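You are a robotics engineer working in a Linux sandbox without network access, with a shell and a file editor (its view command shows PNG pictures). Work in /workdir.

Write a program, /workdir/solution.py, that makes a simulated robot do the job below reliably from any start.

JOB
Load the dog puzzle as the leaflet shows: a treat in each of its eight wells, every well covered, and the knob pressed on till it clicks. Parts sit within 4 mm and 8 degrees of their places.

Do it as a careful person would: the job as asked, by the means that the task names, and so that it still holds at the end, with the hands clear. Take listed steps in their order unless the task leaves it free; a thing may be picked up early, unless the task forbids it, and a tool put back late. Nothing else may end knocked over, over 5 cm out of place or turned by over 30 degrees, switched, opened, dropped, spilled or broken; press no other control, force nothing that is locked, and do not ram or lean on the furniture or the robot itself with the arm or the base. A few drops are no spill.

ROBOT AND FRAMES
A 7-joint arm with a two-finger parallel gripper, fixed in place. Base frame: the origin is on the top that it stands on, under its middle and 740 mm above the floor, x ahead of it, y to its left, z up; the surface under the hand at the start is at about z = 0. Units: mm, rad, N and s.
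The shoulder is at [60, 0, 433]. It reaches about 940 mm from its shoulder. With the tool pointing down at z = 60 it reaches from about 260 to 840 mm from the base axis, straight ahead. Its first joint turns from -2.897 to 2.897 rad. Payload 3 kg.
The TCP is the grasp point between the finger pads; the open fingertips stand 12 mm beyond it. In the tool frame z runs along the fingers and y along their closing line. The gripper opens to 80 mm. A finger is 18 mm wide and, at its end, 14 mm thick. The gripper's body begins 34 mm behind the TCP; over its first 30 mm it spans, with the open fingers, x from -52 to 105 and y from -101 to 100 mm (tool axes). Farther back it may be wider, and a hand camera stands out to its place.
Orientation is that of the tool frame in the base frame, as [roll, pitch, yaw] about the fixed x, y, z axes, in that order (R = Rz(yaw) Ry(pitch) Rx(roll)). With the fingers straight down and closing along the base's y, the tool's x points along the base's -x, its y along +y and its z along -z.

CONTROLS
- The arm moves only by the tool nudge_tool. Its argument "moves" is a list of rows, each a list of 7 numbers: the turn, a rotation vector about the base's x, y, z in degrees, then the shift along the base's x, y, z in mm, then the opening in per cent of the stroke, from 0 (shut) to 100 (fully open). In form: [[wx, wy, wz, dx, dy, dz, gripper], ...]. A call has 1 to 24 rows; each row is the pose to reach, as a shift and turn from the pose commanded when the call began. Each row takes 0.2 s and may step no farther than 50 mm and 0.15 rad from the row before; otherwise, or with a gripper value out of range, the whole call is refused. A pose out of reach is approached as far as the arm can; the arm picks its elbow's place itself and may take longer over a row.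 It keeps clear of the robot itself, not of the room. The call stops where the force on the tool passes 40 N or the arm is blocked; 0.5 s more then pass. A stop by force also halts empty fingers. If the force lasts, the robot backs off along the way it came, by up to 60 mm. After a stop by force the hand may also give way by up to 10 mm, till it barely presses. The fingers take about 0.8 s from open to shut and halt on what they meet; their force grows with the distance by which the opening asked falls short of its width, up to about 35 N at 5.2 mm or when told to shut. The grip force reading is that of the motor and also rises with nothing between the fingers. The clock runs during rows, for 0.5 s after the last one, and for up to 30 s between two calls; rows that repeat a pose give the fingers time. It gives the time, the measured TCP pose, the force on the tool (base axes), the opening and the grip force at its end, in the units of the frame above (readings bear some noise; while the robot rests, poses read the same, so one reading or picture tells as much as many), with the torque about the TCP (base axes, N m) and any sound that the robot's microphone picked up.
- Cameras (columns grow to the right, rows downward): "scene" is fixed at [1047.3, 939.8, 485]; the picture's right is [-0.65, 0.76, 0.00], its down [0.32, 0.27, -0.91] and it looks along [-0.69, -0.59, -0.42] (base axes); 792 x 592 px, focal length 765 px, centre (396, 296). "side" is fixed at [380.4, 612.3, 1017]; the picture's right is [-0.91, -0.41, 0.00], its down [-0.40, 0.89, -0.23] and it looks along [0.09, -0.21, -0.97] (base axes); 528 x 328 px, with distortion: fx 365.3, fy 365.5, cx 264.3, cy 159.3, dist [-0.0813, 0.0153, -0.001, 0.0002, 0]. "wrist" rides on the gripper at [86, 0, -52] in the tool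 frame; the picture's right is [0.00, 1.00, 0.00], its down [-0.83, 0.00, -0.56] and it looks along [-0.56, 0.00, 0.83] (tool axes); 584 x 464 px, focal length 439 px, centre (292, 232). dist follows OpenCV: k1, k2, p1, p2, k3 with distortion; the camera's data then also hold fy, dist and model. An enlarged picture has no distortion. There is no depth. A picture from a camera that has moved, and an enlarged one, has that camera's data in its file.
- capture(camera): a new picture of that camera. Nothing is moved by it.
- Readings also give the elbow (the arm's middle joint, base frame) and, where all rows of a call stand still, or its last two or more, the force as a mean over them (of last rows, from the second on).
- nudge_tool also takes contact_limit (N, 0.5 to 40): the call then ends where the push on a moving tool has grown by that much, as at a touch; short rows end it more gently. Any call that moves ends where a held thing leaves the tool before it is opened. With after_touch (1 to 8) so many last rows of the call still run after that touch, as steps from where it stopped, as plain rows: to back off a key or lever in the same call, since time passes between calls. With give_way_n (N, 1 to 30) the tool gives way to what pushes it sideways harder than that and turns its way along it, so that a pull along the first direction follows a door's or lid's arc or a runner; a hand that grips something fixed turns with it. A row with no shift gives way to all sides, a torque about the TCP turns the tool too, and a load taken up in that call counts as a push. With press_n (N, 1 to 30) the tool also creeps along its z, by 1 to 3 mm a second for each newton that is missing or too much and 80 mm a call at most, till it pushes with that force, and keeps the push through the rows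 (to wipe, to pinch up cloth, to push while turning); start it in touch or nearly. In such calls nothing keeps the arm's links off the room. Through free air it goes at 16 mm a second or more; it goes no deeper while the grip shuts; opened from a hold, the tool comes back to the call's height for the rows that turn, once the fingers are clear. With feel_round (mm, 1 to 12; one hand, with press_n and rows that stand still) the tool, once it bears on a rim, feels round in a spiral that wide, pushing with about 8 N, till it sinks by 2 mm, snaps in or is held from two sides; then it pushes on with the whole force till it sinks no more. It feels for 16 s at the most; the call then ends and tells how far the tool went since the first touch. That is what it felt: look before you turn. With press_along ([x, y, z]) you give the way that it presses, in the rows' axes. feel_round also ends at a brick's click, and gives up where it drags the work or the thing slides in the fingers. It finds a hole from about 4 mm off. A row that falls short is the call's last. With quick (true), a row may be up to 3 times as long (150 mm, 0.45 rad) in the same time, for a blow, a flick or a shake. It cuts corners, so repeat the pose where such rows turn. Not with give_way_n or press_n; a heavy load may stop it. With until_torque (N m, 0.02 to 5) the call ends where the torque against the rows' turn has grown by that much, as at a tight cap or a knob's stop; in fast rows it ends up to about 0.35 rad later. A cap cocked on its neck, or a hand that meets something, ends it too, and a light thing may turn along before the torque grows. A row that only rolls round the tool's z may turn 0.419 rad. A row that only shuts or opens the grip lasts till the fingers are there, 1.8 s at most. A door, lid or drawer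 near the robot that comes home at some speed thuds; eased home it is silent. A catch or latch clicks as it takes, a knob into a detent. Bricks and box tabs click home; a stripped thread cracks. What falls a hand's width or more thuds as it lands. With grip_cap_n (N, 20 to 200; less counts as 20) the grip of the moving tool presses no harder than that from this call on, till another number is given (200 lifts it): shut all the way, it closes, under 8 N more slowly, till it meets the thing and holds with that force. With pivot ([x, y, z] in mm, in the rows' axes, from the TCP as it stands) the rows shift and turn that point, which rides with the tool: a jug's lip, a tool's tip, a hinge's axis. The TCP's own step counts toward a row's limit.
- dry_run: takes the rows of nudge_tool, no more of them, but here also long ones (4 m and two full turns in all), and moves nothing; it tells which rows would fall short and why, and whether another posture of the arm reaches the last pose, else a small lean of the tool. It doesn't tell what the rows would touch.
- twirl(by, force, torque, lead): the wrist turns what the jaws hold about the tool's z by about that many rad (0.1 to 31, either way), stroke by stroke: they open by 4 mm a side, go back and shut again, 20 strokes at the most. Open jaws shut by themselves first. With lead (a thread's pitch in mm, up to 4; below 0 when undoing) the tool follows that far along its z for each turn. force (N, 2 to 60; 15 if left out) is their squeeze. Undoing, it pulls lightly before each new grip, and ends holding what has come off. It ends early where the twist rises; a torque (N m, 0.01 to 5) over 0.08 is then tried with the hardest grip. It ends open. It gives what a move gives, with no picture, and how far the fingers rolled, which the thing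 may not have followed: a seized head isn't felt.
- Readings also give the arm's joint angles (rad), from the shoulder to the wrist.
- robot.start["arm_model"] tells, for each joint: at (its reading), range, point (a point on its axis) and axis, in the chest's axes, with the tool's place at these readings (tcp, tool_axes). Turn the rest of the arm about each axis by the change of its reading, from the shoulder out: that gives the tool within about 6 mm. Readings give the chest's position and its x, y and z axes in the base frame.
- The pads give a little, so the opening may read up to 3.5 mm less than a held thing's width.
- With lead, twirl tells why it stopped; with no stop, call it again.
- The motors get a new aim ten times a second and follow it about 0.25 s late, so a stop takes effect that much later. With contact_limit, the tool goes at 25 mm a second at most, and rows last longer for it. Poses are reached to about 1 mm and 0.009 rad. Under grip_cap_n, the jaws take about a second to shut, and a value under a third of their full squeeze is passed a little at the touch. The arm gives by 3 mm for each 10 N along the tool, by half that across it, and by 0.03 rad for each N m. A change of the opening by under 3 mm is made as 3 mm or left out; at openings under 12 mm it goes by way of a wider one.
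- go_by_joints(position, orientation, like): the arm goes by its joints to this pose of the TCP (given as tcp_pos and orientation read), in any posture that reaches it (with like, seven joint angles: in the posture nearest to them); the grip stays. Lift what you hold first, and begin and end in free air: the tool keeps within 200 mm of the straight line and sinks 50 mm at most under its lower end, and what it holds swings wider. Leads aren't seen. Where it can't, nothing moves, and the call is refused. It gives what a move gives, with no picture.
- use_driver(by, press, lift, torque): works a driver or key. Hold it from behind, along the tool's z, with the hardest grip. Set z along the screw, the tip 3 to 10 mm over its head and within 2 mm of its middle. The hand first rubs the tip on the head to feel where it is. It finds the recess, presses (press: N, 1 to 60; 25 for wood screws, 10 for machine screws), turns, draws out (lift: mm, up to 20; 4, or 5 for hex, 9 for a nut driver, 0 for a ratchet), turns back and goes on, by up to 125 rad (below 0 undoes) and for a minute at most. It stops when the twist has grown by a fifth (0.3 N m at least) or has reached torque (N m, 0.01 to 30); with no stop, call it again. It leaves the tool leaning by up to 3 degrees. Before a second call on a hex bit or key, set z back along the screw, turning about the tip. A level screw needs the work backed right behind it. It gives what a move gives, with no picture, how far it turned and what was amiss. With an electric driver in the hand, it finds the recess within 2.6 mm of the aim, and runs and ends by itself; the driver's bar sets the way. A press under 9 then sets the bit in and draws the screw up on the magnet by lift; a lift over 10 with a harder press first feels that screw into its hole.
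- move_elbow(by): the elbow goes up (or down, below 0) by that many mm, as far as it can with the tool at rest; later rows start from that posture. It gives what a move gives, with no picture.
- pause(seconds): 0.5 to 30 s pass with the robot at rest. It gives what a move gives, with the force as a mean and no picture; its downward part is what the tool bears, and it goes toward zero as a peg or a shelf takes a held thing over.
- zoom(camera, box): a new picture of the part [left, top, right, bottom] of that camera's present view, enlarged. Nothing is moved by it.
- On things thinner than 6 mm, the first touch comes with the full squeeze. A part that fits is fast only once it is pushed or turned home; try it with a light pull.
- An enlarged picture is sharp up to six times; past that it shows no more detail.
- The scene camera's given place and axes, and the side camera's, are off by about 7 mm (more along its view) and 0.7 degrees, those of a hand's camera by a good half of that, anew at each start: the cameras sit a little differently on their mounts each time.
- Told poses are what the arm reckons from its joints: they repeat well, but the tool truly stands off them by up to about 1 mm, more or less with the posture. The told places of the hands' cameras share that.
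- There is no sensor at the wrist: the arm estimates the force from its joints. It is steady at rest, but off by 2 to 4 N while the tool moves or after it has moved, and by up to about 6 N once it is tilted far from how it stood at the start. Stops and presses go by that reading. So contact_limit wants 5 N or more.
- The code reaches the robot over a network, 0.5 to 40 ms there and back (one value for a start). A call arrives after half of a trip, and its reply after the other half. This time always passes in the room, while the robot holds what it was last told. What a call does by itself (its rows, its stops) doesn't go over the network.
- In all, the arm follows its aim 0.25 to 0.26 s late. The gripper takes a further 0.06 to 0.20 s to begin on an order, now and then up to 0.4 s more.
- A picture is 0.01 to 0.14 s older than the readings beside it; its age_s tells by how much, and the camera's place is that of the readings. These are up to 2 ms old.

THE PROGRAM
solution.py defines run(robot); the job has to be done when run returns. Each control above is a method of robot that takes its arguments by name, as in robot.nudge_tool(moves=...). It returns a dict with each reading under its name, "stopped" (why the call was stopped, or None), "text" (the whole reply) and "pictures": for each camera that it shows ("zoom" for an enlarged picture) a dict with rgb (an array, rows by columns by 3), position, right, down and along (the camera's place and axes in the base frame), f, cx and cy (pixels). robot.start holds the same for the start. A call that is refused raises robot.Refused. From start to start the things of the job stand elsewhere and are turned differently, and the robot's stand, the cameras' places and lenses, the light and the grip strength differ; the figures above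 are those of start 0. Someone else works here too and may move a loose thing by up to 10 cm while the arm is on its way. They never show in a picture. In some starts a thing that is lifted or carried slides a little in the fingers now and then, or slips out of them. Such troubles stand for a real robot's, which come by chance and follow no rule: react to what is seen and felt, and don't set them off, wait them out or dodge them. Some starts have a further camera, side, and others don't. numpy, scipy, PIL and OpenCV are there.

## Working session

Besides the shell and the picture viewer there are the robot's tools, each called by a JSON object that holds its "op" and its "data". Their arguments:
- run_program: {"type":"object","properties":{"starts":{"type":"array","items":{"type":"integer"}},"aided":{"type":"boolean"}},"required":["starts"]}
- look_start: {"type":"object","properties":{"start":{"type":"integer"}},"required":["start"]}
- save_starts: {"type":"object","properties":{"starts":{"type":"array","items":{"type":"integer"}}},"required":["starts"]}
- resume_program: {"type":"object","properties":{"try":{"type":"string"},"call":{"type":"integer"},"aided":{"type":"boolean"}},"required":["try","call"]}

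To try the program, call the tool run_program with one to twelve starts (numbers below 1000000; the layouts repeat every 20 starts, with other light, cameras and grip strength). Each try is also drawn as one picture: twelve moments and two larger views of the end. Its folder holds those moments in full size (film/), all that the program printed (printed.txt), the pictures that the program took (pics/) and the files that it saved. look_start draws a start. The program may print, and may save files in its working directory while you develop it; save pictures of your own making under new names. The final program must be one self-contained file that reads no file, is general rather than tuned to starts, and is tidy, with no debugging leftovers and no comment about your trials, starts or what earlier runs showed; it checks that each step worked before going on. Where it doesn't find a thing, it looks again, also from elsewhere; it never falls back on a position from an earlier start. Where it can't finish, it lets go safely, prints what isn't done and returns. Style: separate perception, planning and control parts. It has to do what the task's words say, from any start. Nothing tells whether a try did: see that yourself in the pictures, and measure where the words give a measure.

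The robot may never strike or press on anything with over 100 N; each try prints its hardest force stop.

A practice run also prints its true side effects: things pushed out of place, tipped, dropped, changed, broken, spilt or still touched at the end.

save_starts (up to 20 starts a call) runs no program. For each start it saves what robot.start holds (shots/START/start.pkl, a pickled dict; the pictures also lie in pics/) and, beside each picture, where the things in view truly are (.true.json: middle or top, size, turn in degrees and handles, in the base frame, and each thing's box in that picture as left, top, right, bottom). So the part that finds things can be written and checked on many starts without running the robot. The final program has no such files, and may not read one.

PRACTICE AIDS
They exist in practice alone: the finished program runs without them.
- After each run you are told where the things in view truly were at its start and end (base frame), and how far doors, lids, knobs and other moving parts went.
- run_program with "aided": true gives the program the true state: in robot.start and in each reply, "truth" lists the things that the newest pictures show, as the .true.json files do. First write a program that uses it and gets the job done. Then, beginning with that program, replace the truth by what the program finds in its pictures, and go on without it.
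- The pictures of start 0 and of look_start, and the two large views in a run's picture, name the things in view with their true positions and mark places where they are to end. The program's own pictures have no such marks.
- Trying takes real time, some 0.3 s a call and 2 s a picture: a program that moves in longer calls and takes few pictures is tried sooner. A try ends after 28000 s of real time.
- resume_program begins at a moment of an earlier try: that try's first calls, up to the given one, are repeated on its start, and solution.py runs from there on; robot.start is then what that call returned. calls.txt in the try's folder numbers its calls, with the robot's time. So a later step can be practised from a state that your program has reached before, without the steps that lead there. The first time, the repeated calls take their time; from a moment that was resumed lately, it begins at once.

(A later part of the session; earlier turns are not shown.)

View /workdir/runs/031_start62/film.png

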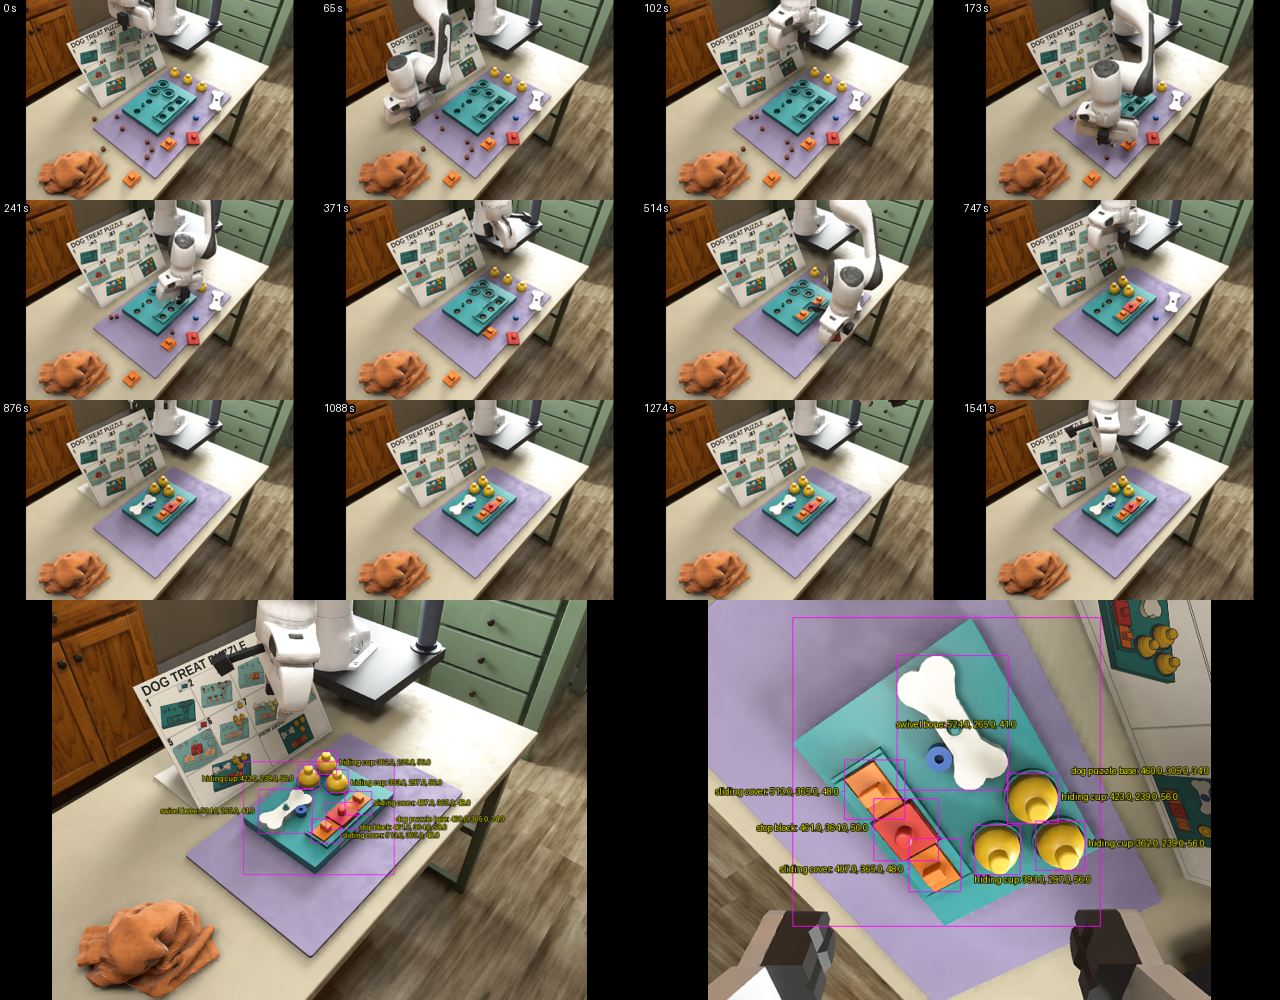

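View /workdir/runs/031_start46/film.png

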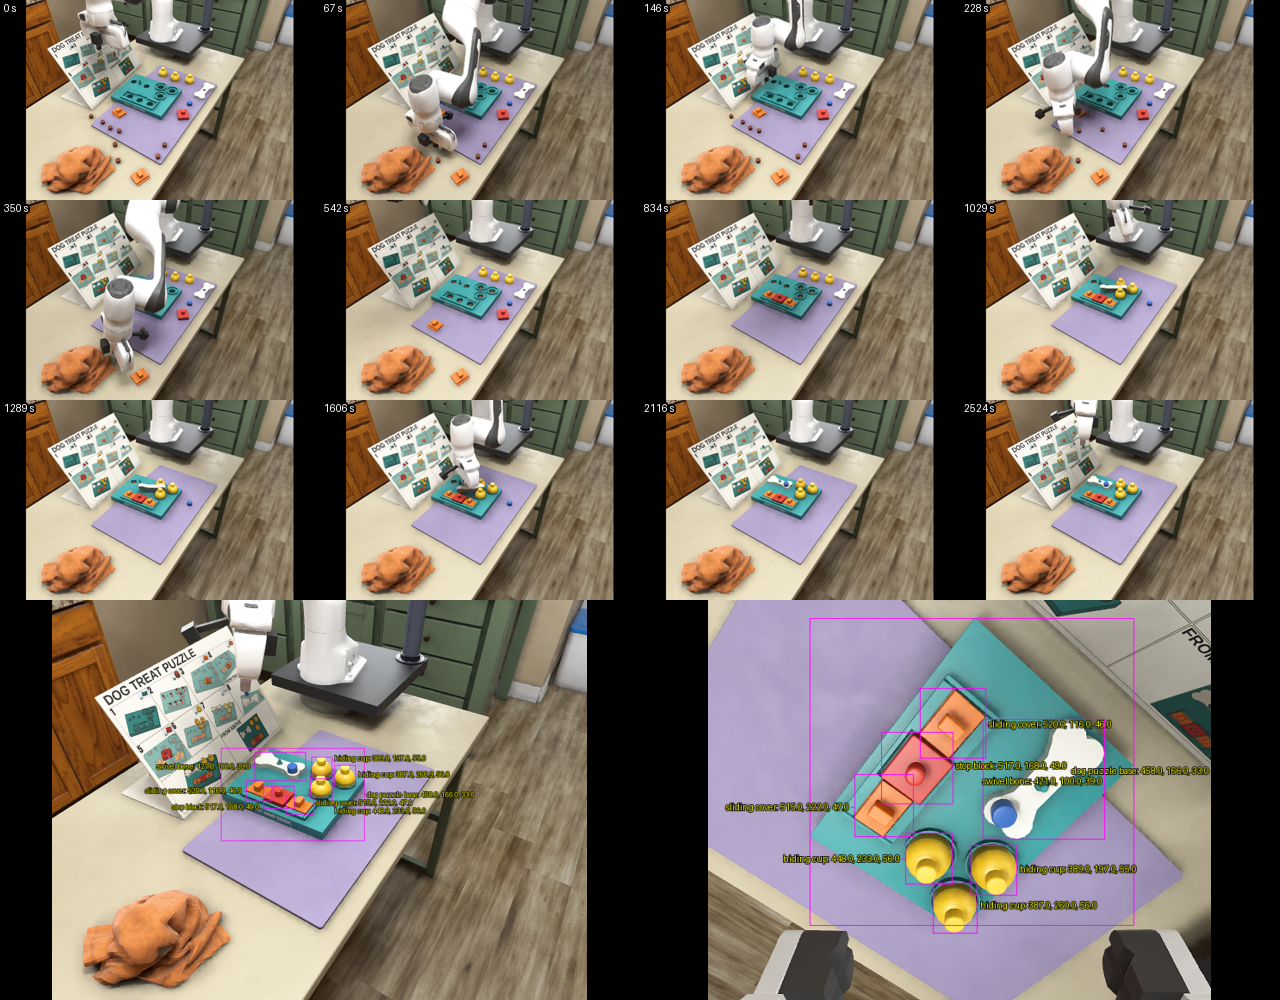

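```bash
cd /workdir; cat dev/src/c_perception.py | sed -n 1,360p
```

```text
# ======================================================================================
# Perception
# ======================================================================================

PUZZLE_SEEN, PART_SEEN = 0.55, 0.5  # the least scores at which a fit is believed
PART_FOUND, PART_CLEAR = 0.62, 0.72  # the same in a search, and the score that ends a search


@dataclass
class Camera:
    """What all pictures of one camera share: how it sits on its mount, and its colour cast."""
    correction: np.ndarray = field(default_factory=IDENTITY.copy)
    gains: np.ndarray = field(default_factory=lambda: np.full(3, 1 / 160))


class View:
    """A picture with its camera's pose and the tool's. Solids that block it are masked."""

    def __init__(self, picture, camera, tool=IDENTITY, opening=0.0):
        axes = np.column_stack([picture["right"], picture["down"], picture["along"]])
        self.told = pose(Rotation.from_matrix(axes).as_matrix(), picture["position"])
        self.camera, self.tool, self.opening = camera, tool, opening
        self.focal = picture["f"]
        self.centre = np.array([picture["cx"], picture["cy"]]) - 0.5
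        self.smooth = cv2.GaussianBlur(picture["rgb"].astype(np.float32), (0, 0), 0.8)
        self.matches = {}
        self.blockers, self.free = [], self.mask(())

    def mask(self, blockers):
        """1 where the picture shows the scene, 0 at its border and on these solids."""
        blocked = np.ones(self.smooth.shape[:2], np.uint8)
        blocked[1:-1, 1:-1] = 0
        for solid in blockers:
            outline = cv2.convexHull(self.project(solid).round().astype(np.int32))
            cv2.fillConvexPoly(blocked, outline, 1)
        return 1 - cv2.dilate(blocked, disc(3)).astype(np.float32)

    def from_tool(self):
        """The same picture in the tool's frame."""
        view = copy.copy(self)
        view.told, view.tool = inverse(self.tool) @ self.told, IDENTITY
        return view

    def behind(self, blockers):
        """The same picture with other solids masked."""
        view = copy.copy(self)
        view.blockers, view.free = list(blockers), self.mask(blockers)
        return view

    @property
    def fingers(self):
        return [apply(self.tool, corners(*box)) for box in finger_boxes(self.opening)]

    @property
    def frame(self):
        return self.told @ self.camera.correction

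    def local(self, points):
        frame = self.frame
        return (points - frame[:3, 3]) @ frame[:3, :3]

    def project(self, points):
        local = self.local(points)
        return local[..., :2] / np.maximum(local[..., 2:], 1.0) * self.focal + self.centre

    def rays(self, pixels):
        flat = (pixels - self.centre) / self.focal
        return np.column_stack([flat, np.ones(len(flat))]) @ self.frame[:3, :3].T

    def on_level(self, pixels, height):
        """Where the rays through these pixels meet a level plane."""
        eye, rays = self.frame[:3, 3], self.rays(pixels)
        return eye + rays * (height - eye[2]) / np.minimum(rays[:, 2:], -1e-3)

    def match(self, colour):
        """How well each pixel has this colour, from 0 to 1."""
        key = colour, tuple(self.camera.gains)
        if key not in self.matches:
            balanced = (self.smooth * self.camera.gains).astype(np.float32)
            balanced = np.where(self.smooth > 248, balanced.max(axis=2, keepdims=True), balanced)
            hue, saturation, brightness = cv2.split(cv2.cvtColor(balanced, cv2.COLOR_RGB2HSV))
            middle, half = np.mean(colour.hue), np.ptp(colour.hue) / 2
            result = ramp(abs((hue - middle + 180) % 360 - 180), half + 4, half - 4)
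            for values, (low, high) in ((saturation, colour.saturation),
                                        (brightness, colour.brightness),
                                        (saturation * brightness, colour.chroma)):
                result = result * ramp(values, low - 0.03, low + 0.03)
                result = result * ramp(values, high + 0.03, high - 0.03)
            self.matches[key] = result.astype(np.float32)
        return self.matches[key]


def sample(image, pixels):
    """An image's values at a table of pixels, and zero outside it."""
    return cv2.remap(image, pixels.astype(np.float32), None, cv2.INTER_LINEAR)


def balance_colours(camera, views):
    """Sets a camera's gains so that the mat shows its known colour."""
    for colour in (Colour((222, 315), (0.08, 0.4), (0.3, 9)), MAT_COLOUR):
        pixels = np.vstack([view.smooth[view.match(colour) > 0.9] for view in views])
        pixels = pixels[pixels.max(axis=1) < 250]
        if len(pixels) > 1000:
            level = pixels.mean(axis=1, keepdims=True)
            camera.gains = MAT_BALANCE / np.median(pixels / level, axis=0) / np.median(level)


class Relief:
    """A height map of the table, in cells of 1 mm."""
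    SIZE = 1300

    def __init__(self, centre, heights=None):
        self.centre = np.round(centre[:2])
        self.origin = self.centre - self.SIZE // 2
        self.heights = np.zeros((self.SIZE,) * 2, np.float32) if heights is None else heights

    def cells(self, points):
        return np.clip(np.rint(points[..., :2] - self.origin).astype(np.int32), 0, self.SIZE - 1)

    def at(self, points):
        cells = self.cells(points)
        return self.heights[cells[..., 1], cells[..., 0]]

    def adding(self, things):
        heights = self.heights.copy()
        for thing in things:
            normal = thing.frame[:3, 2] if tilt(thing.frame) < 20 else UP
            for solid in thing.solids:
                outline = cv2.convexHull(self.cells(solid))
                x, y, width, depth = cv2.boundingRect(outline)
                inside = cv2.fillConvexPoly(np.zeros((depth, width), np.uint8), outline - (x, y), 1)
                rows, columns = np.ogrid[y:y + depth, x:x + width]
                top = ((solid @ normal).max() - normal[0] * (columns + self.origin[0])
                       - normal[1] * (rows + self.origin[1])) / normal[2]
                window = heights[y:y + depth, x:x + width]
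                window[:] = np.maximum(window, inside * top)
        return Relief(self.centre, heights)

    def depth(self, points):
        """How far the deepest of these points lies under the surface."""
        return float((self.at(points) - points[..., 2]).max())

    def joined(self, other):
        return Relief(self.centre, np.maximum(self.heights, other.heights))

    def widened(self, margin):
        return Relief(self.centre, cv2.dilate(self.heights, disc(margin)))

    def hides(self, points, eye):
        walk = points[:, None] + unit(eye - points)[:, None] * np.arange(5, 90, 3)[:, None]
        return (self.at(walk) > walk[..., 2] + 1.5).any(axis=1)

    def grid(self, centre, half, cell):
        """The surface's points in a square about a centre."""
        steps = np.arange(-half, half + 1, cell, dtype=float)
        flat = np.stack(np.meshgrid(centre[0] + steps, centre[1] + steps), axis=-1)
        return np.dstack([flat, self.at(flat)])


def side_normals(directions):
    return unit(np.column_stack([directions[:, 1], -directions[:, 0]]))


def rim_edges(thing, view):
    """Points on a thing's rims, their outward normals in the picture, and how far out along
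    these the foot of the wall under them shows."""
    places, ways, walls = np.hsplit(thing.shape.rims, (3, 6))
    pixels, ahead, feet = (view.project(apply(thing.frame, places + offset))
                           for offset in (0, ways, -walls * UP))
    normals = side_normals(ahead - pixels)
    return apply(thing.frame, places), normals, np.maximum(((feet - pixels) * normals).sum(axis=1), 0)


def outline_edges(thing, view):
    """The same for the outline of a thing's solids."""
    hulls = []
    for solid in thing.solids:
        pixels = view.project(solid)
        loop = cv2.convexHull(pixels.astype(np.float32), returnPoints=False)[:, 0]
        loop = np.append(loop, loop[0])
        hulls.append((solid[loop], pixels[loop], side_normals(np.diff(pixels[loop], axis=0))))
    points, normals = [], []
    for hull in hulls:
        vertices, pixels, sides = hull
        run = np.append(0, np.cumsum(np.linalg.norm(np.diff(pixels, axis=0), axis=1)))
        count = int(np.clip(run[-1] / 3, 16, 120))
        place = np.interp((np.arange(count) + 0.5) / count * run[-1], run, np.arange(len(run)))
        side = np.minimum(place.astype(int), len(sides) - 1)
        along = vertices[side] + (place - side)[:, None] * np.diff(vertices, axis=0)[side]
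        beyond = view.project(along) + 0.7 * sides[side]
        outer = apply(inverse(thing.frame), along)[:, 2] > thing.shape.unseen
        for _, other, other_sides in (each for each in hulls if each is not hull):
            outer &= (beyond @ other_sides.T > (other[:-1] * other_sides).sum(axis=1)).any(axis=1)
        points.append(along[outer])
        normals.append(sides[side][outer])
    return np.vstack(points), np.vstack(normals), np.zeros(sum(map(len, points)))


@dataclass
class Edges:
    """Model edges in one view, and how far off the picture shows them."""
    points: np.ndarray
    normals: np.ndarray
    offsets: np.ndarray         # pixels, along the normals
    strengths: np.ndarray       # from 0 to 1
    scale: np.ndarray           # pixels per mm


def measure_edges(thing, view, reach, relief):
    """Looks across each visible model edge, as far as reach, for the edge in the picture.

    Of a wall that shows as a narrow strip, either its top or its foot may be what is found.
    """
    by_outline = thing.shape.rims is None
    if by_outline and view.local(thing.middle)[2] < 30:
        return None
    points, normals, feet = (outline_edges if by_outline else rim_edges)(thing, view)
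    pixels, depth = view.project(points), view.local(points)[:, 2]
    seen = (depth > 30) & (sample(view.free, pixels[None])[0] > 0.99)
    if relief is not None:
        seen &= ~relief.hides(points, view.frame[:3, 3])
    if seen.sum() < 6:
        return None
    points, normals, pixels, feet = points[seen], normals[seen], pixels[seen], feet[seen]
    scale = view.focal / depth[seen]
    span = np.clip(reach * scale, 2.5, 60)[:, None]
    feet = (feet * (feet < np.minimum(12 * scale, 50)))[:, None]
    steps = np.arange(-np.ceil(span.max()) - 3, np.ceil((span + feet).max()) + 4)
    lines = pixels[:, None] + steps[:, None] * normals[:, None]
    colours, inside = sample(view.smooth, lines), sample(view.match(thing.shape.colour), lines)
    contrast = np.linalg.norm(colours[:, 4:-2] - colours[:, 2:-4], axis=2)
    contrast /= colours.mean(axis=(1, 2))[:, None] + 30
    strength = ramp(contrast, 0.02, 0.1) * (sample(view.free, lines)[:, 3:-3] > 0.99)
    if by_outline:
        leaves_part = np.maximum(inside[:, :-6], inside[:, 1:-5]) - inside[:, 6:]
        backdrop = sample(view.match(PUZZLE.colour), lines)
        enters_puzzle = backdrop[:, 6:] - backdrop[:, :-6]
        strength *= 0.1 + 0.9 * ramp(np.maximum(leaves_part, 0.7 * enters_puzzle), 0.0, 0.6)
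    offsets = steps[3:-3] - feet * (steps[3:-3] > feet / 2)
    merit = strength * np.sqrt(contrast) * np.maximum(1 - 0.5 * (offsets / span) ** 2, 0)
    if not by_outline:
        merit *= 0.2 + 0.8 * inside[:, 1:-5]
    merit[:, 1:-1] *= contrast[:, 1:-1] >= np.maximum(contrast[:, :-2], contrast[:, 2:])
    rows, best = np.arange(len(points)), 1 + merit[:, 1:-1].argmax(axis=1)
    before, peak, after = (contrast[rows, best + k] for k in (-1, 0, 1))
    fine = np.clip((after - before) / np.maximum(4 * peak - 2 * (before + after), 1e-6), -1, 1)
    found = strength[rows, best] * (merit[rows, best] > 0)
    return Edges(points, normals, offsets[rows, best] + fine, found, scale)


def agreement(thing, views, relief=None):
    """The share of a thing's visible edges that the pictures show where the model has them."""
    found = [measure_edges(thing, view, 1.0, relief) for view in views]
    marks = [edges.strengths * np.exp(-0.5 * (edges.offsets ** 2 / (1 + (0.45 * edges.scale) ** 2)))
             for edges in found if edges]
    return float(np.concatenate(marks).sum() / (sum(map(len, marks)) + 5)) if marks else 0.0


def edge_equations(thing, view, reach, relief=None):
    """Weighted equations that tie edge offsets to a twist of the thing and one of the camera."""
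    edges = measure_edges(thing, view, reach, relief)
    if edges is None:
        return np.zeros((0, 13))
    local = view.local(edges.points)
    inward = -(edges.normals * local[:, :2]).sum(axis=1) / local[:, 2]
    own = np.column_stack([edges.normals, inward]) * edges.scale[:, None]
    world = own @ view.frame[:3, :3].T
    noise = 0.5 ** 2 + (0.2 * edges.scale) ** 2
    tolerance = noise + (0.3 * reach * edges.scale) ** 2
    weights = edges.strengths / noise / (1 + edges.offsets ** 2 / tolerance)
    weights *= min(1.0, 15 / len(weights))  # neighbouring edge points err alike
    return np.column_stack([world, np.cross(edges.points - thing.middle, world),
                            -own, -np.cross(local, own), edges.offsets]) * np.sqrt(weights)[:, None]


def solve_step(equations, slack, so_far):
    """The least-squares step, held back so that the steps so far stay within the slack."""
    rows, offsets = equations[:, :len(slack)], equations[:, -1]
    return np.linalg.solve(rows.T @ rows + np.diag(slack ** -2.0),
                           rows.T @ offsets - so_far / slack ** 2)


def in_radians(slack):
    return np.array([*slack[:3], *np.radians(slack[3:])])


def moved(thing, step):
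    about = shift(*thing.middle)
    return Thing(thing.shape, about @ twist(step) @ inverse(about) @ thing.frame)


def fit(thing, views, slack, reach=6.0, relief=None):
    """Moves a thing until its edges lie on those of the pictures.

    slack tells how far it may be off: along x, y and z (mm) and about these axes (degrees).
    """
    total = np.zeros(6)
    for span in np.append(np.geomspace(reach, 1.0, 6), 1.0):
        equations = np.vstack([edge_equations(thing, view, span, relief) for view in views])
        step = solve_step(equations, in_radians(slack), total)
        thing, total = moved(thing, step), total + step
    thing.score = agreement(thing, views, relief)
    return thing


def calibrate(camera, puzzle, views):
    """Finds how the wrist camera truly sits, from views of the puzzle and of the fingers."""
    slack = np.append(in_radians((10, 10, 0.1, 0.5, 0.5, 5)), in_radians((4, 4, 7, 0.6, 0.6, 0.6)))
    total = np.zeros(12)
    puzzle = Thing(PUZZLE, shift(*puzzle.frame[:2, 3], PUZZLE_TOP) @ turn("z", heading(puzzle.frame)))
    fingers = [(Thing(finger_marks(view.opening), view.tool), view.behind(())) for view in views]
    for with_fingers, reach in ((False, 14), (False, 5), (True, 3.5), (True, 2)):
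        for span in np.geomspace(reach, 1.0, 6):
            equations = [edge_equations(puzzle, view, span + with_fingers) for view in views]
            if with_fingers:
                equations += [edge_equations(marks, view, span) * (np.arange(13) >= 6) * 3
                              for marks, view in fingers]
            step = solve_step(np.vstack(equations), slack, total)
            puzzle, total = moved(puzzle, step[:6]), total + step
            camera.correction = camera.correction @ twist(step[6:])
    puzzle.score = agreement(puzzle, views)
    return puzzle


def aligned(view, puzzle):
    """The view with the arm's small errors of pose taken out, so that the puzzle shows true."""
    seen = fit(puzzle, [view], (1.5, 1.5, 0.7, 0.15, 0.15, 0.15), 4)
    view = copy.copy(view)
    view.told = puzzle.frame @ inverse(seen.frame) @ view.told
    return view


def colour_map(views, colour, points):
    """How well the views agree that a table of points has this colour."""
    total, count = np.zeros(points.shape[:2], np.float32), 0.3
    for view in views:
        pixels = view.project(points)
        free = sample(view.free, pixels)
        total, count = total + free * sample(view.match(colour), pixels), count + free
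    return total / count


def find_mat(views, centre, half):
    """The mat as a flat box, with x along its longer side, or None."""
    cell = 3
    points = Relief(centre).grid(centre, half, cell) + MAT_TOP * UP
    mask = (colour_map(views, MAT_COLOUR, points) > 0.5).astype(np.uint8)
    mask = cv2.morphologyEx(mask, cv2.MORPH_OPEN, disc(2))
    labels, count = ndimage.label(cv2.dilate(mask, disc(8)))
    sizes = np.bincount(labels[mask > 0], minlength=count + 1)
    if sizes.max() * cell ** 2 < 150 ** 2:
        return None
    flat = points[(labels == sizes.argmax()) & (mask > 0)][:, :2].astype(np.float32)
    middle, size, angle = cv2.minAreaRect(flat)
    shape = Shape("mat", [prism(rectangle(max(size) / 2, min(size) / 2), 0, MAT_TOP)], MAT_COLOUR)
    return Thing(shape, shift(*middle) @ turn("z", angle + 90 * (size[1] > size[0])))


def footprint_filter(shape, yaw, cell):
    """A kernel that rewards colour inside a shape's footprint and penalises it just outside."""
```

```bash
cd /workdir; cat dev/src/c_perception.py | sed -n 360,700p
```

```text
    """A kernel that rewards colour inside a shape's footprint and penalises it just outside."""
    half = int(shape.radius / cell) + 7
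    inside = np.zeros((2 * half + 1,) * 2, np.uint8)
    for solid in Thing(shape, turn("z", yaw)).solids:
        cells = np.rint(solid[:, :2] / cell + half).astype(np.int32)
        cv2.fillConvexPoly(inside, cv2.convexHull(cells), 1)
    around = cv2.dilate(inside, disc(6)) - cv2.dilate(inside, disc(2))
    return (inside / inside.sum() - around / around.sum()).astype(np.float32)


def colour_spots(shape, views, ground, centre, half):
    """Yields point and yaw wherever the colours look like this shape, best first."""
    cell = 2
    points = ground.grid(centre, half, cell)
    level = PUZZLE_THICKNESS if shape is PUZZLE else 0.4 * shape.height
    colours = colour_map(views, shape.colour, points + level * UP)
    yaws = np.arange(0, max(shape.likeness, 1), min(30, 600 / shape.radius))
    votes = np.array([cv2.filter2D(colours, -1, footprint_filter(shape, yaw, cell)) for yaw in yaws])
    best = votes.max(axis=0)
    peaks = np.argwhere((best == ndimage.maximum_filter(best, int(shape.radius / cell) + 5))
                        & (best > 0.15))
    for row, column in sorted(peaks, key=lambda peak: -best[tuple(peak)])[:shape.count + 6]:
        yield points[row, column], yaws[votes[:, row, column].argmax()]


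def resting(shape, attitude, point):
    """A part in this attitude, with its middle over a point and its lowest point at its height."""
    frame = attitude @ shift(*-shape.middle)
    return Thing(shape, shift(*(point - apply(frame, shape.vertices)[:, 2].min() * UP)) @ frame)


def attitudes(shape, yaw):
    """The ways in which a thing that looks turned by yaw is likely to lie."""
    if shape.symmetry:
        return [turn("z", yaw + extra) for extra in np.arange(0, shape.symmetry, shape.likeness)]
    lying = [turn("z", angle) @ turn("y", 90) for angle in range(0, 180, 45)]
    return [IDENTITY] + (lying if shape is TREAT else [])


def tumbled_attitudes(shape):
    """Attitudes spread over the ways in which a part may lie or lean after a fall."""
    leans = np.arange(22.5, 91 if shape.stubby or shape.reversible else 181, 22.5)
    return [turn("z", yaw) @ turn(axis, lean) for axis in ("xy" if shape.symmetry else "y")
            for lean in leans for yaw in range(0, 360, 30)]


def ranked_fits(guesses, views, ground):
    """Fits of loose parts, best first. One that would float over the ground loses in score."""
    fits = [fit(guess, views, (8, 8, 5, 6, 6, 12), 7, ground) for guess in guesses]
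    for thing in fits:
        thing.score -= 0.15 * ramp(-ground.depth(thing.vertices), 10, 15)
    return sorted(fits, key=lambda thing: 0.0003 * tilt(thing.frame) - thing.score)


def tumbled_fit(shape, point, views, ground):
    """The best fit of a part in any attitude. All are tried on a few views, the best on all."""
    showing = [view for view in views if sample(view.free, view.project(point[None, None])).any()]
    guesses = [resting(shape, attitude, point) for attitude in tumbled_attitudes(shape)]
    return ranked_fits(ranked_fits(guesses, showing[::2] or views, ground)[:8], views, ground)[0]


def settled(part):
    """The part with the measuring noise taken out of a small tilt, and right side up if alike."""
    frame = part.frame
    if part.shape.reversible and tilt(frame) > 90:
        frame = frame @ shift(z=part.shape.height) @ turn("x", 180)
    if tilt(frame) < (8 if part.shape.radius < 15 else 2):
        frame = shift(*part.middle) @ turn("z", heading(frame)) @ shift(*-part.shape.middle)
    return Thing(part.shape, frame, part.score)


def overlap(first, second):
    """Whether two things would take up the same room."""
    inside = apply(inverse(second.frame), first.middle) - second.shape.middle
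    return bool((abs(inside) < np.ptp(second.shape.vertices, axis=0) / 2 + (2, 2, 12)).all())


def distinct(things, known, least):
    """Those that score this much and take up room of their own, best first."""
    kept = []
    for thing in sorted(things, key=lambda thing: -thing.score):
        if thing.score > least and not any(overlap(thing, other) for other in known + kept):
            kept.append(thing)
    return kept


def find_parts(shape, count, views, ground, known):
    """Up to so many parts of this shape that aren't among the known things.

    Where too few show clearly in the usual attitudes, the others are looked for in any attitude.
    """
    def is_taken(point, things):
        return any(overlap(resting(shape, IDENTITY, point), other) for other in things)

    spots = [(point, yaw) for point, yaw in colour_spots(shape, views, ground, ground.centre, 500)
             if not is_taken(point, known)]
    found = [ranked_fits([resting(shape, attitude, point) for attitude in attitudes(shape, yaw)],
                         views, ground)[0] for point, yaw in spots]
    for point, _ in spots:
        clear = distinct(found, known, PART_CLEAR)
        if len(clear) < count and not is_taken(point, clear):
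            found.append(tumbled_fit(shape, point, views, ground))
    note("found " + shape.name, *[f"{p.middle.round()} t{tilt(p.frame):.0f} {p.score:.2f};" for p in distinct(found, known, 0)[:count + 1]], "TUMBLED" * (len(found) - len(spots)))  #dev
    return [settled(part) for part in distinct(found, known, PART_FOUND)[:count]]


def stereo_points(left, right):
    """Points on textured surfaces, from two views that lie side by side."""
    base = right.frame[:3, 3] - left.frame[:3, 3]
    down = unit(np.cross(left.frame[:3, 2], base))
    axes = np.column_stack([unit(base), down, np.cross(unit(base), down)])
    height, width = left.free.shape
    margin = 128
    pixels = np.stack(np.meshgrid(np.arange(-margin, width), np.arange(height)), axis=-1)
    rays = np.dstack([(pixels - left.centre) / left.focal, np.ones(pixels.shape[:2])]) @ axes.T
    maps = [view.project(view.frame[:3, 3] + 1000 * rays) for view in (left, right)]
    images = [sample(view.smooth, at).astype(np.uint8) for view, at in zip((left, right), maps)]
    matcher = cv2.StereoSGBM_create(0, margin, 5, P1=600, P2=4800, disp12MaxDiff=1,
                                    uniquenessRatio=15, speckleWindowSize=150, speckleRange=1)
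    disparity = matcher.compute(*images) / 16
    grey = images[0].mean(axis=2, dtype=np.float32)
    across, upright = (cv2.blur(abs(cv2.Sobel(grey, -1, *order, scale=1 / 8)), (5, 5))
                       for order in ((1, 0), (0, 1)))
    partner = sample(sample(right.free, maps[1]),
                     pixels + np.dstack([margin - disparity, 0 * disparity]))
    good = (disparity > 10) & (across > np.maximum(1.5, 0.6 * upright))
    good &= sample(left.free, maps[0]) * partner > 0.99
    depth = left.focal * np.linalg.norm(base) / disparity[good]
    return left.frame[:3, 3] + rays[good] * depth[:, None]


def find_clutter(pairs, known):
    """A relief of the large things that stand on the table besides those in the known relief."""
    cell = 5
    points = np.vstack([stereo_points(*pair) for pair in pairs])
    points = points[(points[:, 2] > 14) & (points[:, 2] > known.widened(10).at(points) + 14)]
    index = (known.cells(points) // cell)[:, ::-1].T
    heights, counts = np.zeros((2, Relief.SIZE // cell, Relief.SIZE // cell), np.float32)
    np.maximum.at(heights, tuple(index), points[:, 2])
    np.add.at(counts, tuple(index), 1)
    heights *= counts >= 4
    closed = cv2.morphologyEx(heights, cv2.MORPH_CLOSE, disc(2))
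    labels, _ = ndimage.label(cv2.morphologyEx(closed, cv2.MORPH_OPEN, disc(1)) > 0)
    smooth, clutter = cv2.medianBlur(closed, 3), np.zeros_like(heights)
    for label in np.flatnonzero(np.bincount(labels.ravel()) * cell ** 2 > 50 ** 2)[1:]:
        measured = (labels == label) & (heights > 0) & (smooth > 0)
        surface = interpolate.griddata(np.argwhere(measured), smooth[measured],
                                       tuple(np.indices(heights.shape)), fill_value=0)
        broad = cv2.morphologyEx(surface, cv2.MORPH_OPEN, disc(2))
        surface = np.where(surface > broad + 60, broad, surface)    # thin spikes are false matches
        solid = cv2.morphologyEx((surface > 0).astype(np.uint8), cv2.MORPH_OPEN, disc(4))
        if solid.sum() * cell ** 2 > 65 ** 2:
            clutter = np.maximum(clutter, surface * solid)
    return Relief(known.centre, np.kron(clutter, np.ones((cell, cell))).astype(np.float32))


def holds_treat(views, well):
    """Whether a treat shows down in the well whose mouth has this frame, and none beside it."""
    def share(radii, height):
        points = apply(well, lathe([(radius, height) for radius in radii], 24))[None]
        return colour_map(views, TREAT.colour, points).mean()

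    note("well", round(share((2, 5, 7, 9), -4), 2), round(share((19, 22), 0), 2)) if len(views) < 3 else None  #dev
    return share((2, 5, 7, 9), -4) > 0.08 and share((19, 22), 0) < 0.06


def in_track(part, puzzle):
    """Whether a part is a slider that sits down between the rails."""
    local = shift(y=-TRACK_Y) @ inverse(puzzle.frame) @ part.frame
    return bool(part.shape.name == SLIDER.name and tilt(local) < 4
                and (abs(local[:3, 3]) < (SLIDE + 3, 3, 2.5)).all())


def refit_held(held, view):
    """The part in the fingers as a picture shows it, in the tool's frame.

    One picture tells little of how far off a small part is, so that rests on how it can slide.
    """
    views, sinking = [view.from_tool()], unit(-view.tool[2, :3] * (1, 0, 1))
    spin = {BLOCK: 3, SLIDER: 2}.get(held.shape, 1)
    play = 0.3 if held.shape is TREAT else 1.0
    steady = fit(held, views, (1.5 * play, 0.3, 0.7 * play, 0.2, 0.4, spin), 3)
    pivot = shift(z=PAD_MIDDLE)
    slid = [shift(*down * sinking) @ pivot @ turn("y", angle) @ inverse(pivot) @ held.frame
            for down in (0, 3.5, 7) for angle in (0, -15, 15)]
    fits = [fit(Thing(held.shape, frame), views, (3 * play, 0.4, 3 * play, 1, 8, 2 * spin), 5)
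            for frame in slid]
    best = max([steady, *fits], key=lambda thing: thing.score + 0.13 * (thing is steady))
    note("held", best, held, round(steady.score, 2), round(max(f.score for f in fits), 2), "SLID" * (best is not steady))  #dev
    return best


class Scene:
    """All that is known about the table. Until it is surveyed, all of it counts as tall clutter."""

    def __init__(self, mat):
        self.mat = mat
        self.puzzle = None
        self.clutter = Relief(mat.middle)
        self.clutter.heights += 250
        self.loose = []
        self.filled = set()
        self.failed_grasps = []

    def placed(self):
        return [Thing(place.shape, place.frame(self.puzzle)) for place in PLACES
                if place in self.filled and place.shape is not TREAT]

    def ground(self):
        """The surfaces that parts can lie on."""
        slab = Thing(replace(PUZZLE, solids=PUZZLE.solids[:1]), self.puzzle.frame)
        return Relief(self.mat.middle).adding([self.mat, slab])

    def relief(self, without=None):
        """Everything but the clutter and one loose part."""
        things = [STAND, self.mat, *([self.puzzle, *self.placed()] if self.puzzle else [])]
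        return Relief(self.mat.middle).adding(
            things + [part for part in self.loose if part is not without])

    def spare_parts(self, shape):
        return [part for part in self.loose if part.shape.name == shape.name]

    def on_puzzle(self, parts):
        """Those that lie on the puzzle or lean on it."""
        ground = self.ground()
        return [part for part in parts
                if (np.minimum(ground.at(part.vertices), part.vertices[:, 2]) > PUZZLE_TOP - 3).any()]

    def wanted(self, shape):
        """How many parts of this shape have yet to be put in."""
        return sum(place.shape is shape and place not in self.filled for place in PLACES)

    def fitted_puzzle(self, guess, views, slack, reach):
        covers = [solid for place in self.filled if place.shape is not TREAT
                  for solid in Thing(place.shape, place.frame(guess)).solids]
        covers += [solid for part in self.loose for solid in part.solids]
        covers += [apply(guess.frame, solid) for solid in RAILS_AND_POST]
        return fit(guess, [view.behind(view.blockers + covers) for view in views], slack, reach)

    def follow_puzzle(self, views):
        """Follows the puzzle where it has been nudged; False if the views don't show it there."""
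        seen = self.fitted_puzzle(self.puzzle, views, (2, 2, 0.4, 0.1, 0.1, 0.7), 5)
        note("puzzle", seen, self.puzzle)  #dev
        if seen.score > PUZZLE_SEEN:
            self.puzzle = seen
        return seen.score > PUZZLE_SEEN

    def locate_puzzle(self, views, least=PUZZLE_SEEN):
        """Searches the views for the puzzle; False if they don't show it."""
        bare = Relief(self.mat.middle).adding([self.mat])
        spots = itertools.islice(colour_spots(PUZZLE, views, bare, self.mat.middle, 400), 2)
        guesses = [Thing(PUZZLE, shift(*point[:2], PUZZLE_TOP) @ attitude)
                   for point, yaw in spots for attitude in attitudes(PUZZLE, yaw)]
        if self.filled:
            guesses = [guess for guess in [self.puzzle, *guesses]
                       if guess.frame[:3, 0] @ self.puzzle.frame[:3, 0] > 0]
        fits = [self.fitted_puzzle(guess, views, (10, 10, 0.5, 0.3, 0.3, 5), 14) for guess in guesses]
        best = max(fits, key=lambda thing: thing.score, default=None)
        note("located", best, self.puzzle)  #dev
        if best is None or best.score < least:
            return False
        self.puzzle = best
        return True

    def seated_part(self, place, views):
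        """The part at its place or on its slide toward it, as the views show it, or None."""
        goal, shape = place.frame(self.puzzle), place.shape.seated()
        others = [thing for thing in self.placed() if distance(thing.frame, goal) > 1]
        relief = Relief(self.mat.middle).adding(others)
        shares = np.linspace(0, 1, 6) if place.slide else [0]
        fits = [fit(Thing(shape, goal @ shift(x=-share * place.slide)), views, (3, 3, 0.4, 2, 2, 4),
                    6, relief) for share in shares]
        best = max(fits, key=lambda thing: thing.score)
        note("seated " + place.name, best, Thing(shape, goal)) if best.score > 0.3 or len(views) < 3 else None  #dev
        return best if best.score > PART_SEEN else None

    def is_filled(self, place, views):
        if place.shape is TREAT:
            return holds_treat(views, place.frame(self.puzzle) @ shift(z=WELL_DEPTH))
        part = self.seated_part(place, views)
        if part is None:
            return False
        error = inverse(place.frame(self.puzzle)) @ part.frame
        turned = abs(heading(error)) if place.shape.symmetry else 0
        return bool(np.linalg.norm(error[:2, 3]) < (1.8 if place.slide else 3.2)
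                    and abs(error[2, 3]) < 2.5 and tilt(error) < 5 and turned < 6)

    def check_places(self, views):
        """Tells anew which places are filled. A treat that is down in its well stays there."""
        self.filled = {place for place in PLACES
                       if place.shape is TREAT and place in self.filled
                       or self.is_filled(place, views)}

    def find_loose(self, views):
        """Finds the parts that have yet to be put in."""
        halfway = [self.seated_part(place, views) for place in PLACES
                   if place.slide and place not in self.filled]
        self.loose = [part for part in halfway if part and in_track(part, self.puzzle)][:1]
        sunken = [Thing(TREAT, place.frame(self.puzzle) @ shift(z=-7)) for place in self.filled
                  if place.shape is TREAT]
        for shape in PARTS:
            lacking = self.wanted(shape) - len(self.spare_parts(shape))
            if lacking > 0:
                self.loose += find_parts(shape, lacking, views, self.ground(),
                                         self.placed() + sunken + self.loose)

    def take_stock(self, views, close_views):
        """Finds all parts anew. One that was in its place may be hidden under a fallen part."""
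        earlier = self.filled
        self.check_places(close_views)
        self.find_loose(views)
        if self.on_puzzle(self.loose):
            self.filled |= {place for place in earlier if not self.spare_parts(place.shape)}

    def refit_loose(self, part, views):
        """The part as close views show it, or None if it isn't there any more."""
        relief, shape = self.relief(without=part), part.shape
        foot = np.append(part.middle[:2], self.ground().at(part.middle))
        level, free = [], [part]
        if not in_track(part, self.puzzle):
            level = [resting(shape, attitude, foot)
                     for attitude in attitudes(shape, heading(part.frame))]
            free += [Thing(shape, part.frame @ turn("z", 90))] * (shape.likeness == 90)
        level = [fit(guess, views, (4, 4, 0.6, 0.4, 0.4, 15), 6, relief) for guess in level]
        free = [fit(guess, views, (4, 4, 1.5, 5, 5, 10), 6, relief) for guess in free]
        best = max(level + free, key=lambda thing: thing.score + 0.07 * (thing in level))
        note("part", best, part, [round(f.score, 2) for f in level], [round(f.score, 2) for f in free])  #dev
        if min(best.score, agreement(best, views[-1:], relief) + 0.25) < PART_SEEN:
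            return None
        self.loose[self.loose.index(part)] = best = settled(best)
        return best
```

```bash
cd /workdir; cat dev/src/a_geometry.py dev/src/b_models.py
```

```text
"""Loads the dog treat puzzle in the leaflet's order.

Treats go into the eight wells, then come the two sliders, the stop block, the three cups, the
bone and the knob. Everything is found with the wrist camera by fitting shape models to edges.
Lengths are in mm, and poses are 4 x 4 matrices in the robot's base frame.
"""
import copy
import functools
import itertools
from dataclasses import dataclass, field, replace

import cv2
import numpy as np
from scipy import interpolate, ndimage
from scipy.spatial.transform import Rotation

# ======================================================================================
# Geometry
# ======================================================================================

IDENTITY = np.eye(4)
UP = np.array([0.0, 0.0, 1.0])


def pose(rotation=IDENTITY[:3, :3], position=(0, 0, 0)):
    result = np.eye(4)
    result[:3, :3], result[:3, 3] = rotation, position
    return result


def shift(x=0.0, y=0.0, z=0.0):
    return pose(position=(x, y, z))


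def turn(axis, degrees):
    first, second = {"x": (1, 2), "y": (2, 0), "z": (0, 1)}[axis]
    result = np.eye(4)
    result[first, first] = result[second, second] = np.cos(np.radians(degrees))
    result[second, first] = np.sin(np.radians(degrees))
    result[first, second] = -result[second, first]
    return result


def twist(vector):
    """The pose of a six-vector: a shift, then a rotation vector."""
    return pose(Rotation.from_rotvec(vector[3:]).as_matrix(), vector[:3])


def inverse(frame):
    return np.linalg.inv(frame)


def apply(frame, points):
    return np.asarray(points, float) @ frame[:3, :3].T + frame[:3, 3]


def unit(vectors):
    return vectors / np.maximum(np.linalg.norm(vectors, axis=-1, keepdims=True), 1e-9)


def rotation_between(first, second):
    return Rotation.from_matrix(second[:3, :3] @ first[:3, :3].T).as_rotvec()


def between(first, second, share):
    rotation = Rotation.from_rotvec(share * rotation_between(first, second)).as_matrix()
    return pose(rotation @ first[:3, :3], first[:3, 3] + share * (second - first)[:3, 3])


def distance(first, second):
    return float(np.linalg.norm(first[:3, 3] - second[:3, 3]))


def tilt(frame):
    """Degrees between a frame's z axis and the vertical."""
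    return float(np.degrees(np.arccos(np.clip(frame[2, 2], -1, 1))))


def heading(frame):
    return float(np.degrees(np.arctan2(frame[1, 0], frame[0, 0])))


def corners(x, y, z):
    return np.array(list(itertools.product(x, y, z)), float)


def circle(radius, count, x=0.0, y=0.0):
    angle = np.linspace(0, 2 * np.pi, count, endpoint=False)
    return np.column_stack([x + radius * np.cos(angle), y + radius * np.sin(angle)])


def lathe(profile, count=28):
    """The vertices of a round body with this (radius, height) profile."""
    return np.vstack([np.column_stack([circle(r, count), np.full(count, z)]) for r, z in profile])


def peg(radius, bottom, top, fillet):
    return lathe([(radius, bottom), (radius, top - fillet),
                  (radius - 0.3 * fillet, top - 0.3 * fillet), (radius - fillet, top)])


def slab(half_x, half_y, bottom, top, radius, chamfer=0.6):
    """The vertices of a box with round corners and broken edges."""
    post = lathe([(radius - chamfer, bottom), (radius, bottom + chamfer),
                  (radius, top - chamfer), (radius - chamfer, top)], 12)
    x, y = half_x - radius, half_y - radius
    return np.vstack([post + place for place in corners((-x, x), (-y, y), (0,))])


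def prism(polygon, bottom, top):
    return np.array([(x, y, z) for x, y in polygon for z in (bottom, top)], float)


def rim(polygon, step, wall=0.0):
    """Rows of point, direction and wall height along a polygon with its material on the right."""
    polygon = np.column_stack([polygon, np.zeros(len(polygon))])
    rows = []
    for start, end in zip(polygon, np.roll(polygon, -1, axis=0)):
        count = max(1, round(np.linalg.norm(end - start) / step))
        for share in (np.arange(count) + 0.5) / count:
            rows.append([*(start + share * (end - start)), *unit(end - start), wall])
    return np.array(rows)


def rectangle(half_x, half_y):
    return np.array([(-1, -1), (1, -1), (1, 1), (-1, 1)]) * (half_x, half_y)


def ramp(values, zero, one):
    """A soft threshold that goes from 0 at one value to 1 at the other."""
    return np.clip((values - zero) / (one - zero), 0, 1)


def disc(radius):
    return cv2.getStructuringElement(cv2.MORPH_ELLIPSE, (2 * radius + 1, 2 * radius + 1))


# ======================================================================================
# Models of the puzzle and of the robot
# ======================================================================================

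@dataclass(frozen=True)
class Colour:
    """Ranges of hue (degrees), saturation and brightness, the mat's brightness being about 1."""
    hue: tuple = (-180, 180)
    saturation: tuple = (-1, 2)
    brightness: tuple = (0, 9)
    chroma: tuple = (-1, 9)     # saturation times brightness


@dataclass(frozen=True)
class Grip:
    """A place for the fingers on a part's z axis."""
    headings: tuple             # closing directions in degrees; none if the place is round
    width: float
    floor: float                # the fingertips stay above this height of the part
    spare: float = 3.0          # how much higher it can still be held
    play: float = 0.0           # how far off the axis it can be held
    cost: float = 0.0

    @property
    def height(self):
        """Where the middle of the pads then is."""
        return self.floor + TIP_LENGTH - PAD_MIDDLE


@dataclass(eq=False)
class Shape:
    """A kind of thing. Its frame has z up and, for a loose part, lies in the underside."""
    name: str
    solids: list                # convex pieces, as vertices
    colour: Colour
    symmetry: float = 0.0       # the least turn about z that changes nothing; 0 if it is round
    likeness: float = 0.0       # the least turn about z that keeps its footprint nearly the same
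    count: int = 1
    grips: tuple = ()
    entry: float = 0.0          # the height over its place at which it is just free of the puzzle
    sunk: float = 0.0           # how much of its height the puzzle hides when it is in place
    rims: np.ndarray = None     # edges to fit in place of the silhouette
    unseen: float = -np.inf     # its outline below this height isn't fitted

    def __post_init__(self):
        self.vertices = np.vstack(self.solids)
        self.height = self.vertices[:, 2].max()
        self.radius = np.linalg.norm(self.vertices[:, :2], axis=1).max()
        self.middle = np.array([0.0, 0.0, (self.height + self.vertices[:, 2].min()) / 2])

    @property
    def reversible(self):
        """Whether it is the same upside down."""
        return self.name in ("treat", "bone")

    @property
    def stubby(self):
        """Whether it is a short cylinder."""
        return self.name in ("treat", "knob")

    def seated(self):
        """What shows of the part when it is in its place."""
        solids = [np.maximum(solid, (-np.inf, -np.inf, self.sunk))
                  for solid in self.solids if solid[:, 2].max() > self.sunk]
        return replace(self, solids=solids, unseen=self.sunk + 1 if self.sunk else -np.inf)


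@dataclass(eq=False)
class Thing:
    shape: Shape
    frame: np.ndarray
    score: float = 0.0          # the share of its edges that the pictures bear out

    @property
    def middle(self):
        return apply(self.frame, self.shape.middle)

    @property
    def solids(self):
        return [apply(self.frame, solid) for solid in self.shape.solids]

    @property
    def vertices(self):
        return apply(self.frame, self.shape.vertices)

    @property
    def foot(self):
        """The height of its lowest point."""
        return self.vertices[:, 2].min()


MAT_TOP = 8.0
MAT_COLOUR = Colour((232, 290), (0.1, 0.4), (0.25, 9))
MAT_BALANCE = np.array([0.96, 0.91, 1.13])

# The puzzle's frame lies in its top face, with x to the right and y up as the leaflet draws it.
PUZZLE_THICKNESS = 26.0
PUZZLE_TOP = MAT_TOP + PUZZLE_THICKNESS
WELL_RADIUS, WELL_DEPTH = 14.0, 20.0
TRACK_Y, TRACK_HEIGHT, SLIDE = -60.0, 9.5, 53.2
RING_HEIGHT = 6.5
BONE_WELLS = [(-101.0, 40.0), (-27.0, 40.0)]
CUP_WELLS = [(36.0, 66.0), (97.0, 66.0), (66.5, 8.0)]
TRACK_WELLS = [(-52.8, TRACK_Y), (0.0, TRACK_Y), (52.8, TRACK_Y)]
WELLS = BONE_WELLS + TRACK_WELLS + CUP_WELLS
POST, POST_SHOULDER, POST_TOP = (-64.0, 40.0), 15.0, 26.0

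RAILS_AND_POST = [prism(rectangle(84.5, 6) + (0, TRACK_Y - 23.5), 0, TRACK_HEIGHT),
                  prism(rectangle(84.5, 6) + (0, TRACK_Y + 23.5), 0, TRACK_HEIGHT),
                  prism(circle(6.5, 12, *POST), 0, POST_TOP)]
PUZZLE = Shape(
    "puzzle",
    [prism(rectangle(132, 100), -PUZZLE_THICKNESS, 0),
     prism(rectangle(84.5, 29.5) + (0, TRACK_Y), 0, TRACK_HEIGHT), *RAILS_AND_POST]
    + [prism(circle(28, 24, *well), 0, RING_HEIGHT) for well in CUP_WELLS],
    Colour((165, 197), (0.2, 2)), symmetry=360, likeness=180,
    rims=np.vstack([rim(rectangle(131.8, 99.8)[::-1], 4, wall=24)]
                   + [rim(circle(WELL_RADIUS, 32, *well), 3) for well in WELLS]))

TREAT = Shape(
    "treat", [lathe([(6.9, 0), (8.25, 1.5), (8.25, 14.5), (6.9, 16)])],
    Colour((-45, 26), (0.14, 2), (0.02, 9), (-1, 0.58)), count=8, grips=(Grip((), 16.6, 5.5),))

SLIDER = Shape(
    "slider", [slab(25, 23, 0, 4.4, 2.8), slab(25, 17.2, 3, 11, 1.2), slab(7, 11, 9, 27, 2.5)],
    Colour((14, 37), (0.3, 2), (0.2, 9)), symmetry=180, likeness=90, count=2,
    grips=(Grip((0, 180), 14, 13, 6, play=6), Grip((90, 270), 22, 13, 6, play=3, cost=1)),
    entry=TRACK_HEIGHT, sunk=7.0)

BLOCK = Shape(
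    "stop block", [slab(25.8, 22.8, 0, 16, 2.8), peg(9, 14, 32, 2.7)],
    Colour((-14, 10), (0.26, 2), (0.15, 9)), symmetry=180, likeness=90,
    grips=(Grip((), 18, 18, 5),), entry=11.0, sunk=8.5)

CUP = Shape(
    "cup", [lathe([(23.6, 0), (23.6, 14), (22.5, 18), (20.4, 23), (17.7, 26), (12, 29)]),
            peg(10.5, 25, 44, 2.9)],
    Colour((37, 64), (0.4, 2), (0.15, 9)), count=3, grips=(Grip((), 21, 32, 3.5),),
    entry=RING_HEIGHT, sunk=4.5)

BONE_LOBE = np.array([(56.5, 0), (60, 5.2), (61.3, 11.2), (60, 17.2), (56.4, 22.4), (51.2, 25.8),
                      (45, 26.9), (39, 25.4), (33, 21), (22, 15), (22, -2), (50, -2)])
BONE = Shape(
    "bone", [prism(rectangle(26, 15), 0, 14)]
    + [prism(BONE_LOBE * mirror, 0, 14) for mirror in rectangle(1, 1)],
    Colour(saturation=(-1, 0.115), brightness=(0.45, 9)), symmetry=180, likeness=180,
    grips=(Grip((90, 270), 30, 3, 4, play=8),), entry=POST_TOP)

KNOB = Shape(
    "knob", [np.vstack([lathe([(11.1, 0)]), peg(11.8, 0.7, 17.2, 2.7)])],
    Colour((208, 238), (0.33, 2), (0.12, 9)), grips=(Grip((), 23.6, 3.5, 5),),
    entry=POST_TOP - POST_SHOULDER)

PARTS = (CUP, BLOCK, SLIDER, BONE, KNOB, TREAT)
WAIST = 7.5     # all parts are at their widest about this far above their undersides


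@dataclass(eq=False)
class Place:
    """Where a part belongs in the puzzle's frame. It is lowered short of there by its slide."""
    name: str
    shape: Shape
    position: tuple
    slide: float = 0.0

    def frame(self, puzzle):
        return puzzle.frame @ shift(*self.position)


PLACES = ([Place(f"treat {number}", TREAT, (*well, -WELL_DEPTH))
           for number, well in enumerate(WELLS, 1)]
          + [Place("left slider", SLIDER, (-SLIDE, TRACK_Y, 0), -SLIDE),
             Place("right slider", SLIDER, (SLIDE, TRACK_Y, 0), SLIDE),
             Place("stop block", BLOCK, (0, TRACK_Y, 0))]
          + [Place(f"cup {number}", CUP, (*well, 0)) for number, well in enumerate(CUP_WELLS, 1)]
          + [Place("bone", BONE, (*POST, 0)), Place("knob", KNOB, (*POST, POST_SHOULDER))])

SHOULDER = np.array([60.0, 0.0, 433.0])
UPPER_ARM, FOREARM, FOREARM_SKEW = 326.6, 392.8, 12.1
WRIST_OFFSET, WRIST_TO_TCP = 88.0, 207.0
WRIST_RADIUS, WRIST_SIDES = 60.0, (-55.0, 125.0)    # its housing stands out to the arm's left
LEAST_BEND = -29.0                          # of the hand against the forearm, in degrees
LEAST_STRETCH, MOST_STRETCH = 212.0, 718.0  # from the shoulder to the wrist
LEAST_ROLL, MOST_ROLL = -105.0, 195.0
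STAND = Thing(Shape("stand", [corners((-210, 146), (-135, 213), (0, 100)),
                              prism(circle(85, 16, 60, 0), 0, 520),
                              prism(circle(45, 16, -165, 165), 0, 1000)], Colour()), IDENTITY)
CAMERA_MOUNT = pose(np.column_stack([(0, 1, 0), (-0.8273, 0, -0.5618), (-0.5618, 0, 0.8273)]),
                    (86.4, 0, -52))
FULL_OPENING = 80.0
TIP_LENGTH, TIP_HALF_WIDTH, TIP_THICKNESS, PAD_MIDDLE = 12.0, 9.0, 14.0, 3.0
HAND_BODY = [((-22, 22), (-101, 101), (-60, -34)), ((-32, 32), (-104, 104), (-110, -60)),
             ((-52, -28), (-17, 17), (-84, -47)), ((80, 98), (-14, 14), (-75, -45)),
             ((30, 110), (-14, 14), (-100, -62)), ((-48, 48), (-88, 55), (-150, -110)),
             ((-55, 55), (-55, 55), (-260, -150))]


def finger_boxes(opening):
    """The x, y and z ranges of the fingers' pieces in the tool frame."""
    pieces = [(5.5, (0, TIP_THICKNESS), (9, TIP_LENGTH)),
              (TIP_HALF_WIDTH, (0, TIP_THICKNESS), (-6, 9.3)),
              (10.5, (5, 19), (-15, -6)), (10.5, (10, 26), (-34, -15))]
    return [((-half, half), tuple(side * (opening / 2 + y) for y in across), along)
            for side in (-1, 1) for half, across, along in pieces]


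def finger_marks(opening):
    """Edges of the finger pads that the wrist camera sees: their backs and their ends."""
    rims = [(TIP_HALF_WIDTH, side * (opening / 2 + y), z, 0, along_y, 1 - along_y, 0)
            for side in (-1, 1) for share in np.linspace(0, 1, 6)
            for y, z, along_y in ((9.15, 9 * share - 3, 0), (1.5 + 6 * share, 9.05, 1))]
    return Shape("fingers", [np.zeros((1, 3))], Colour(), rims=np.array(rims))
```

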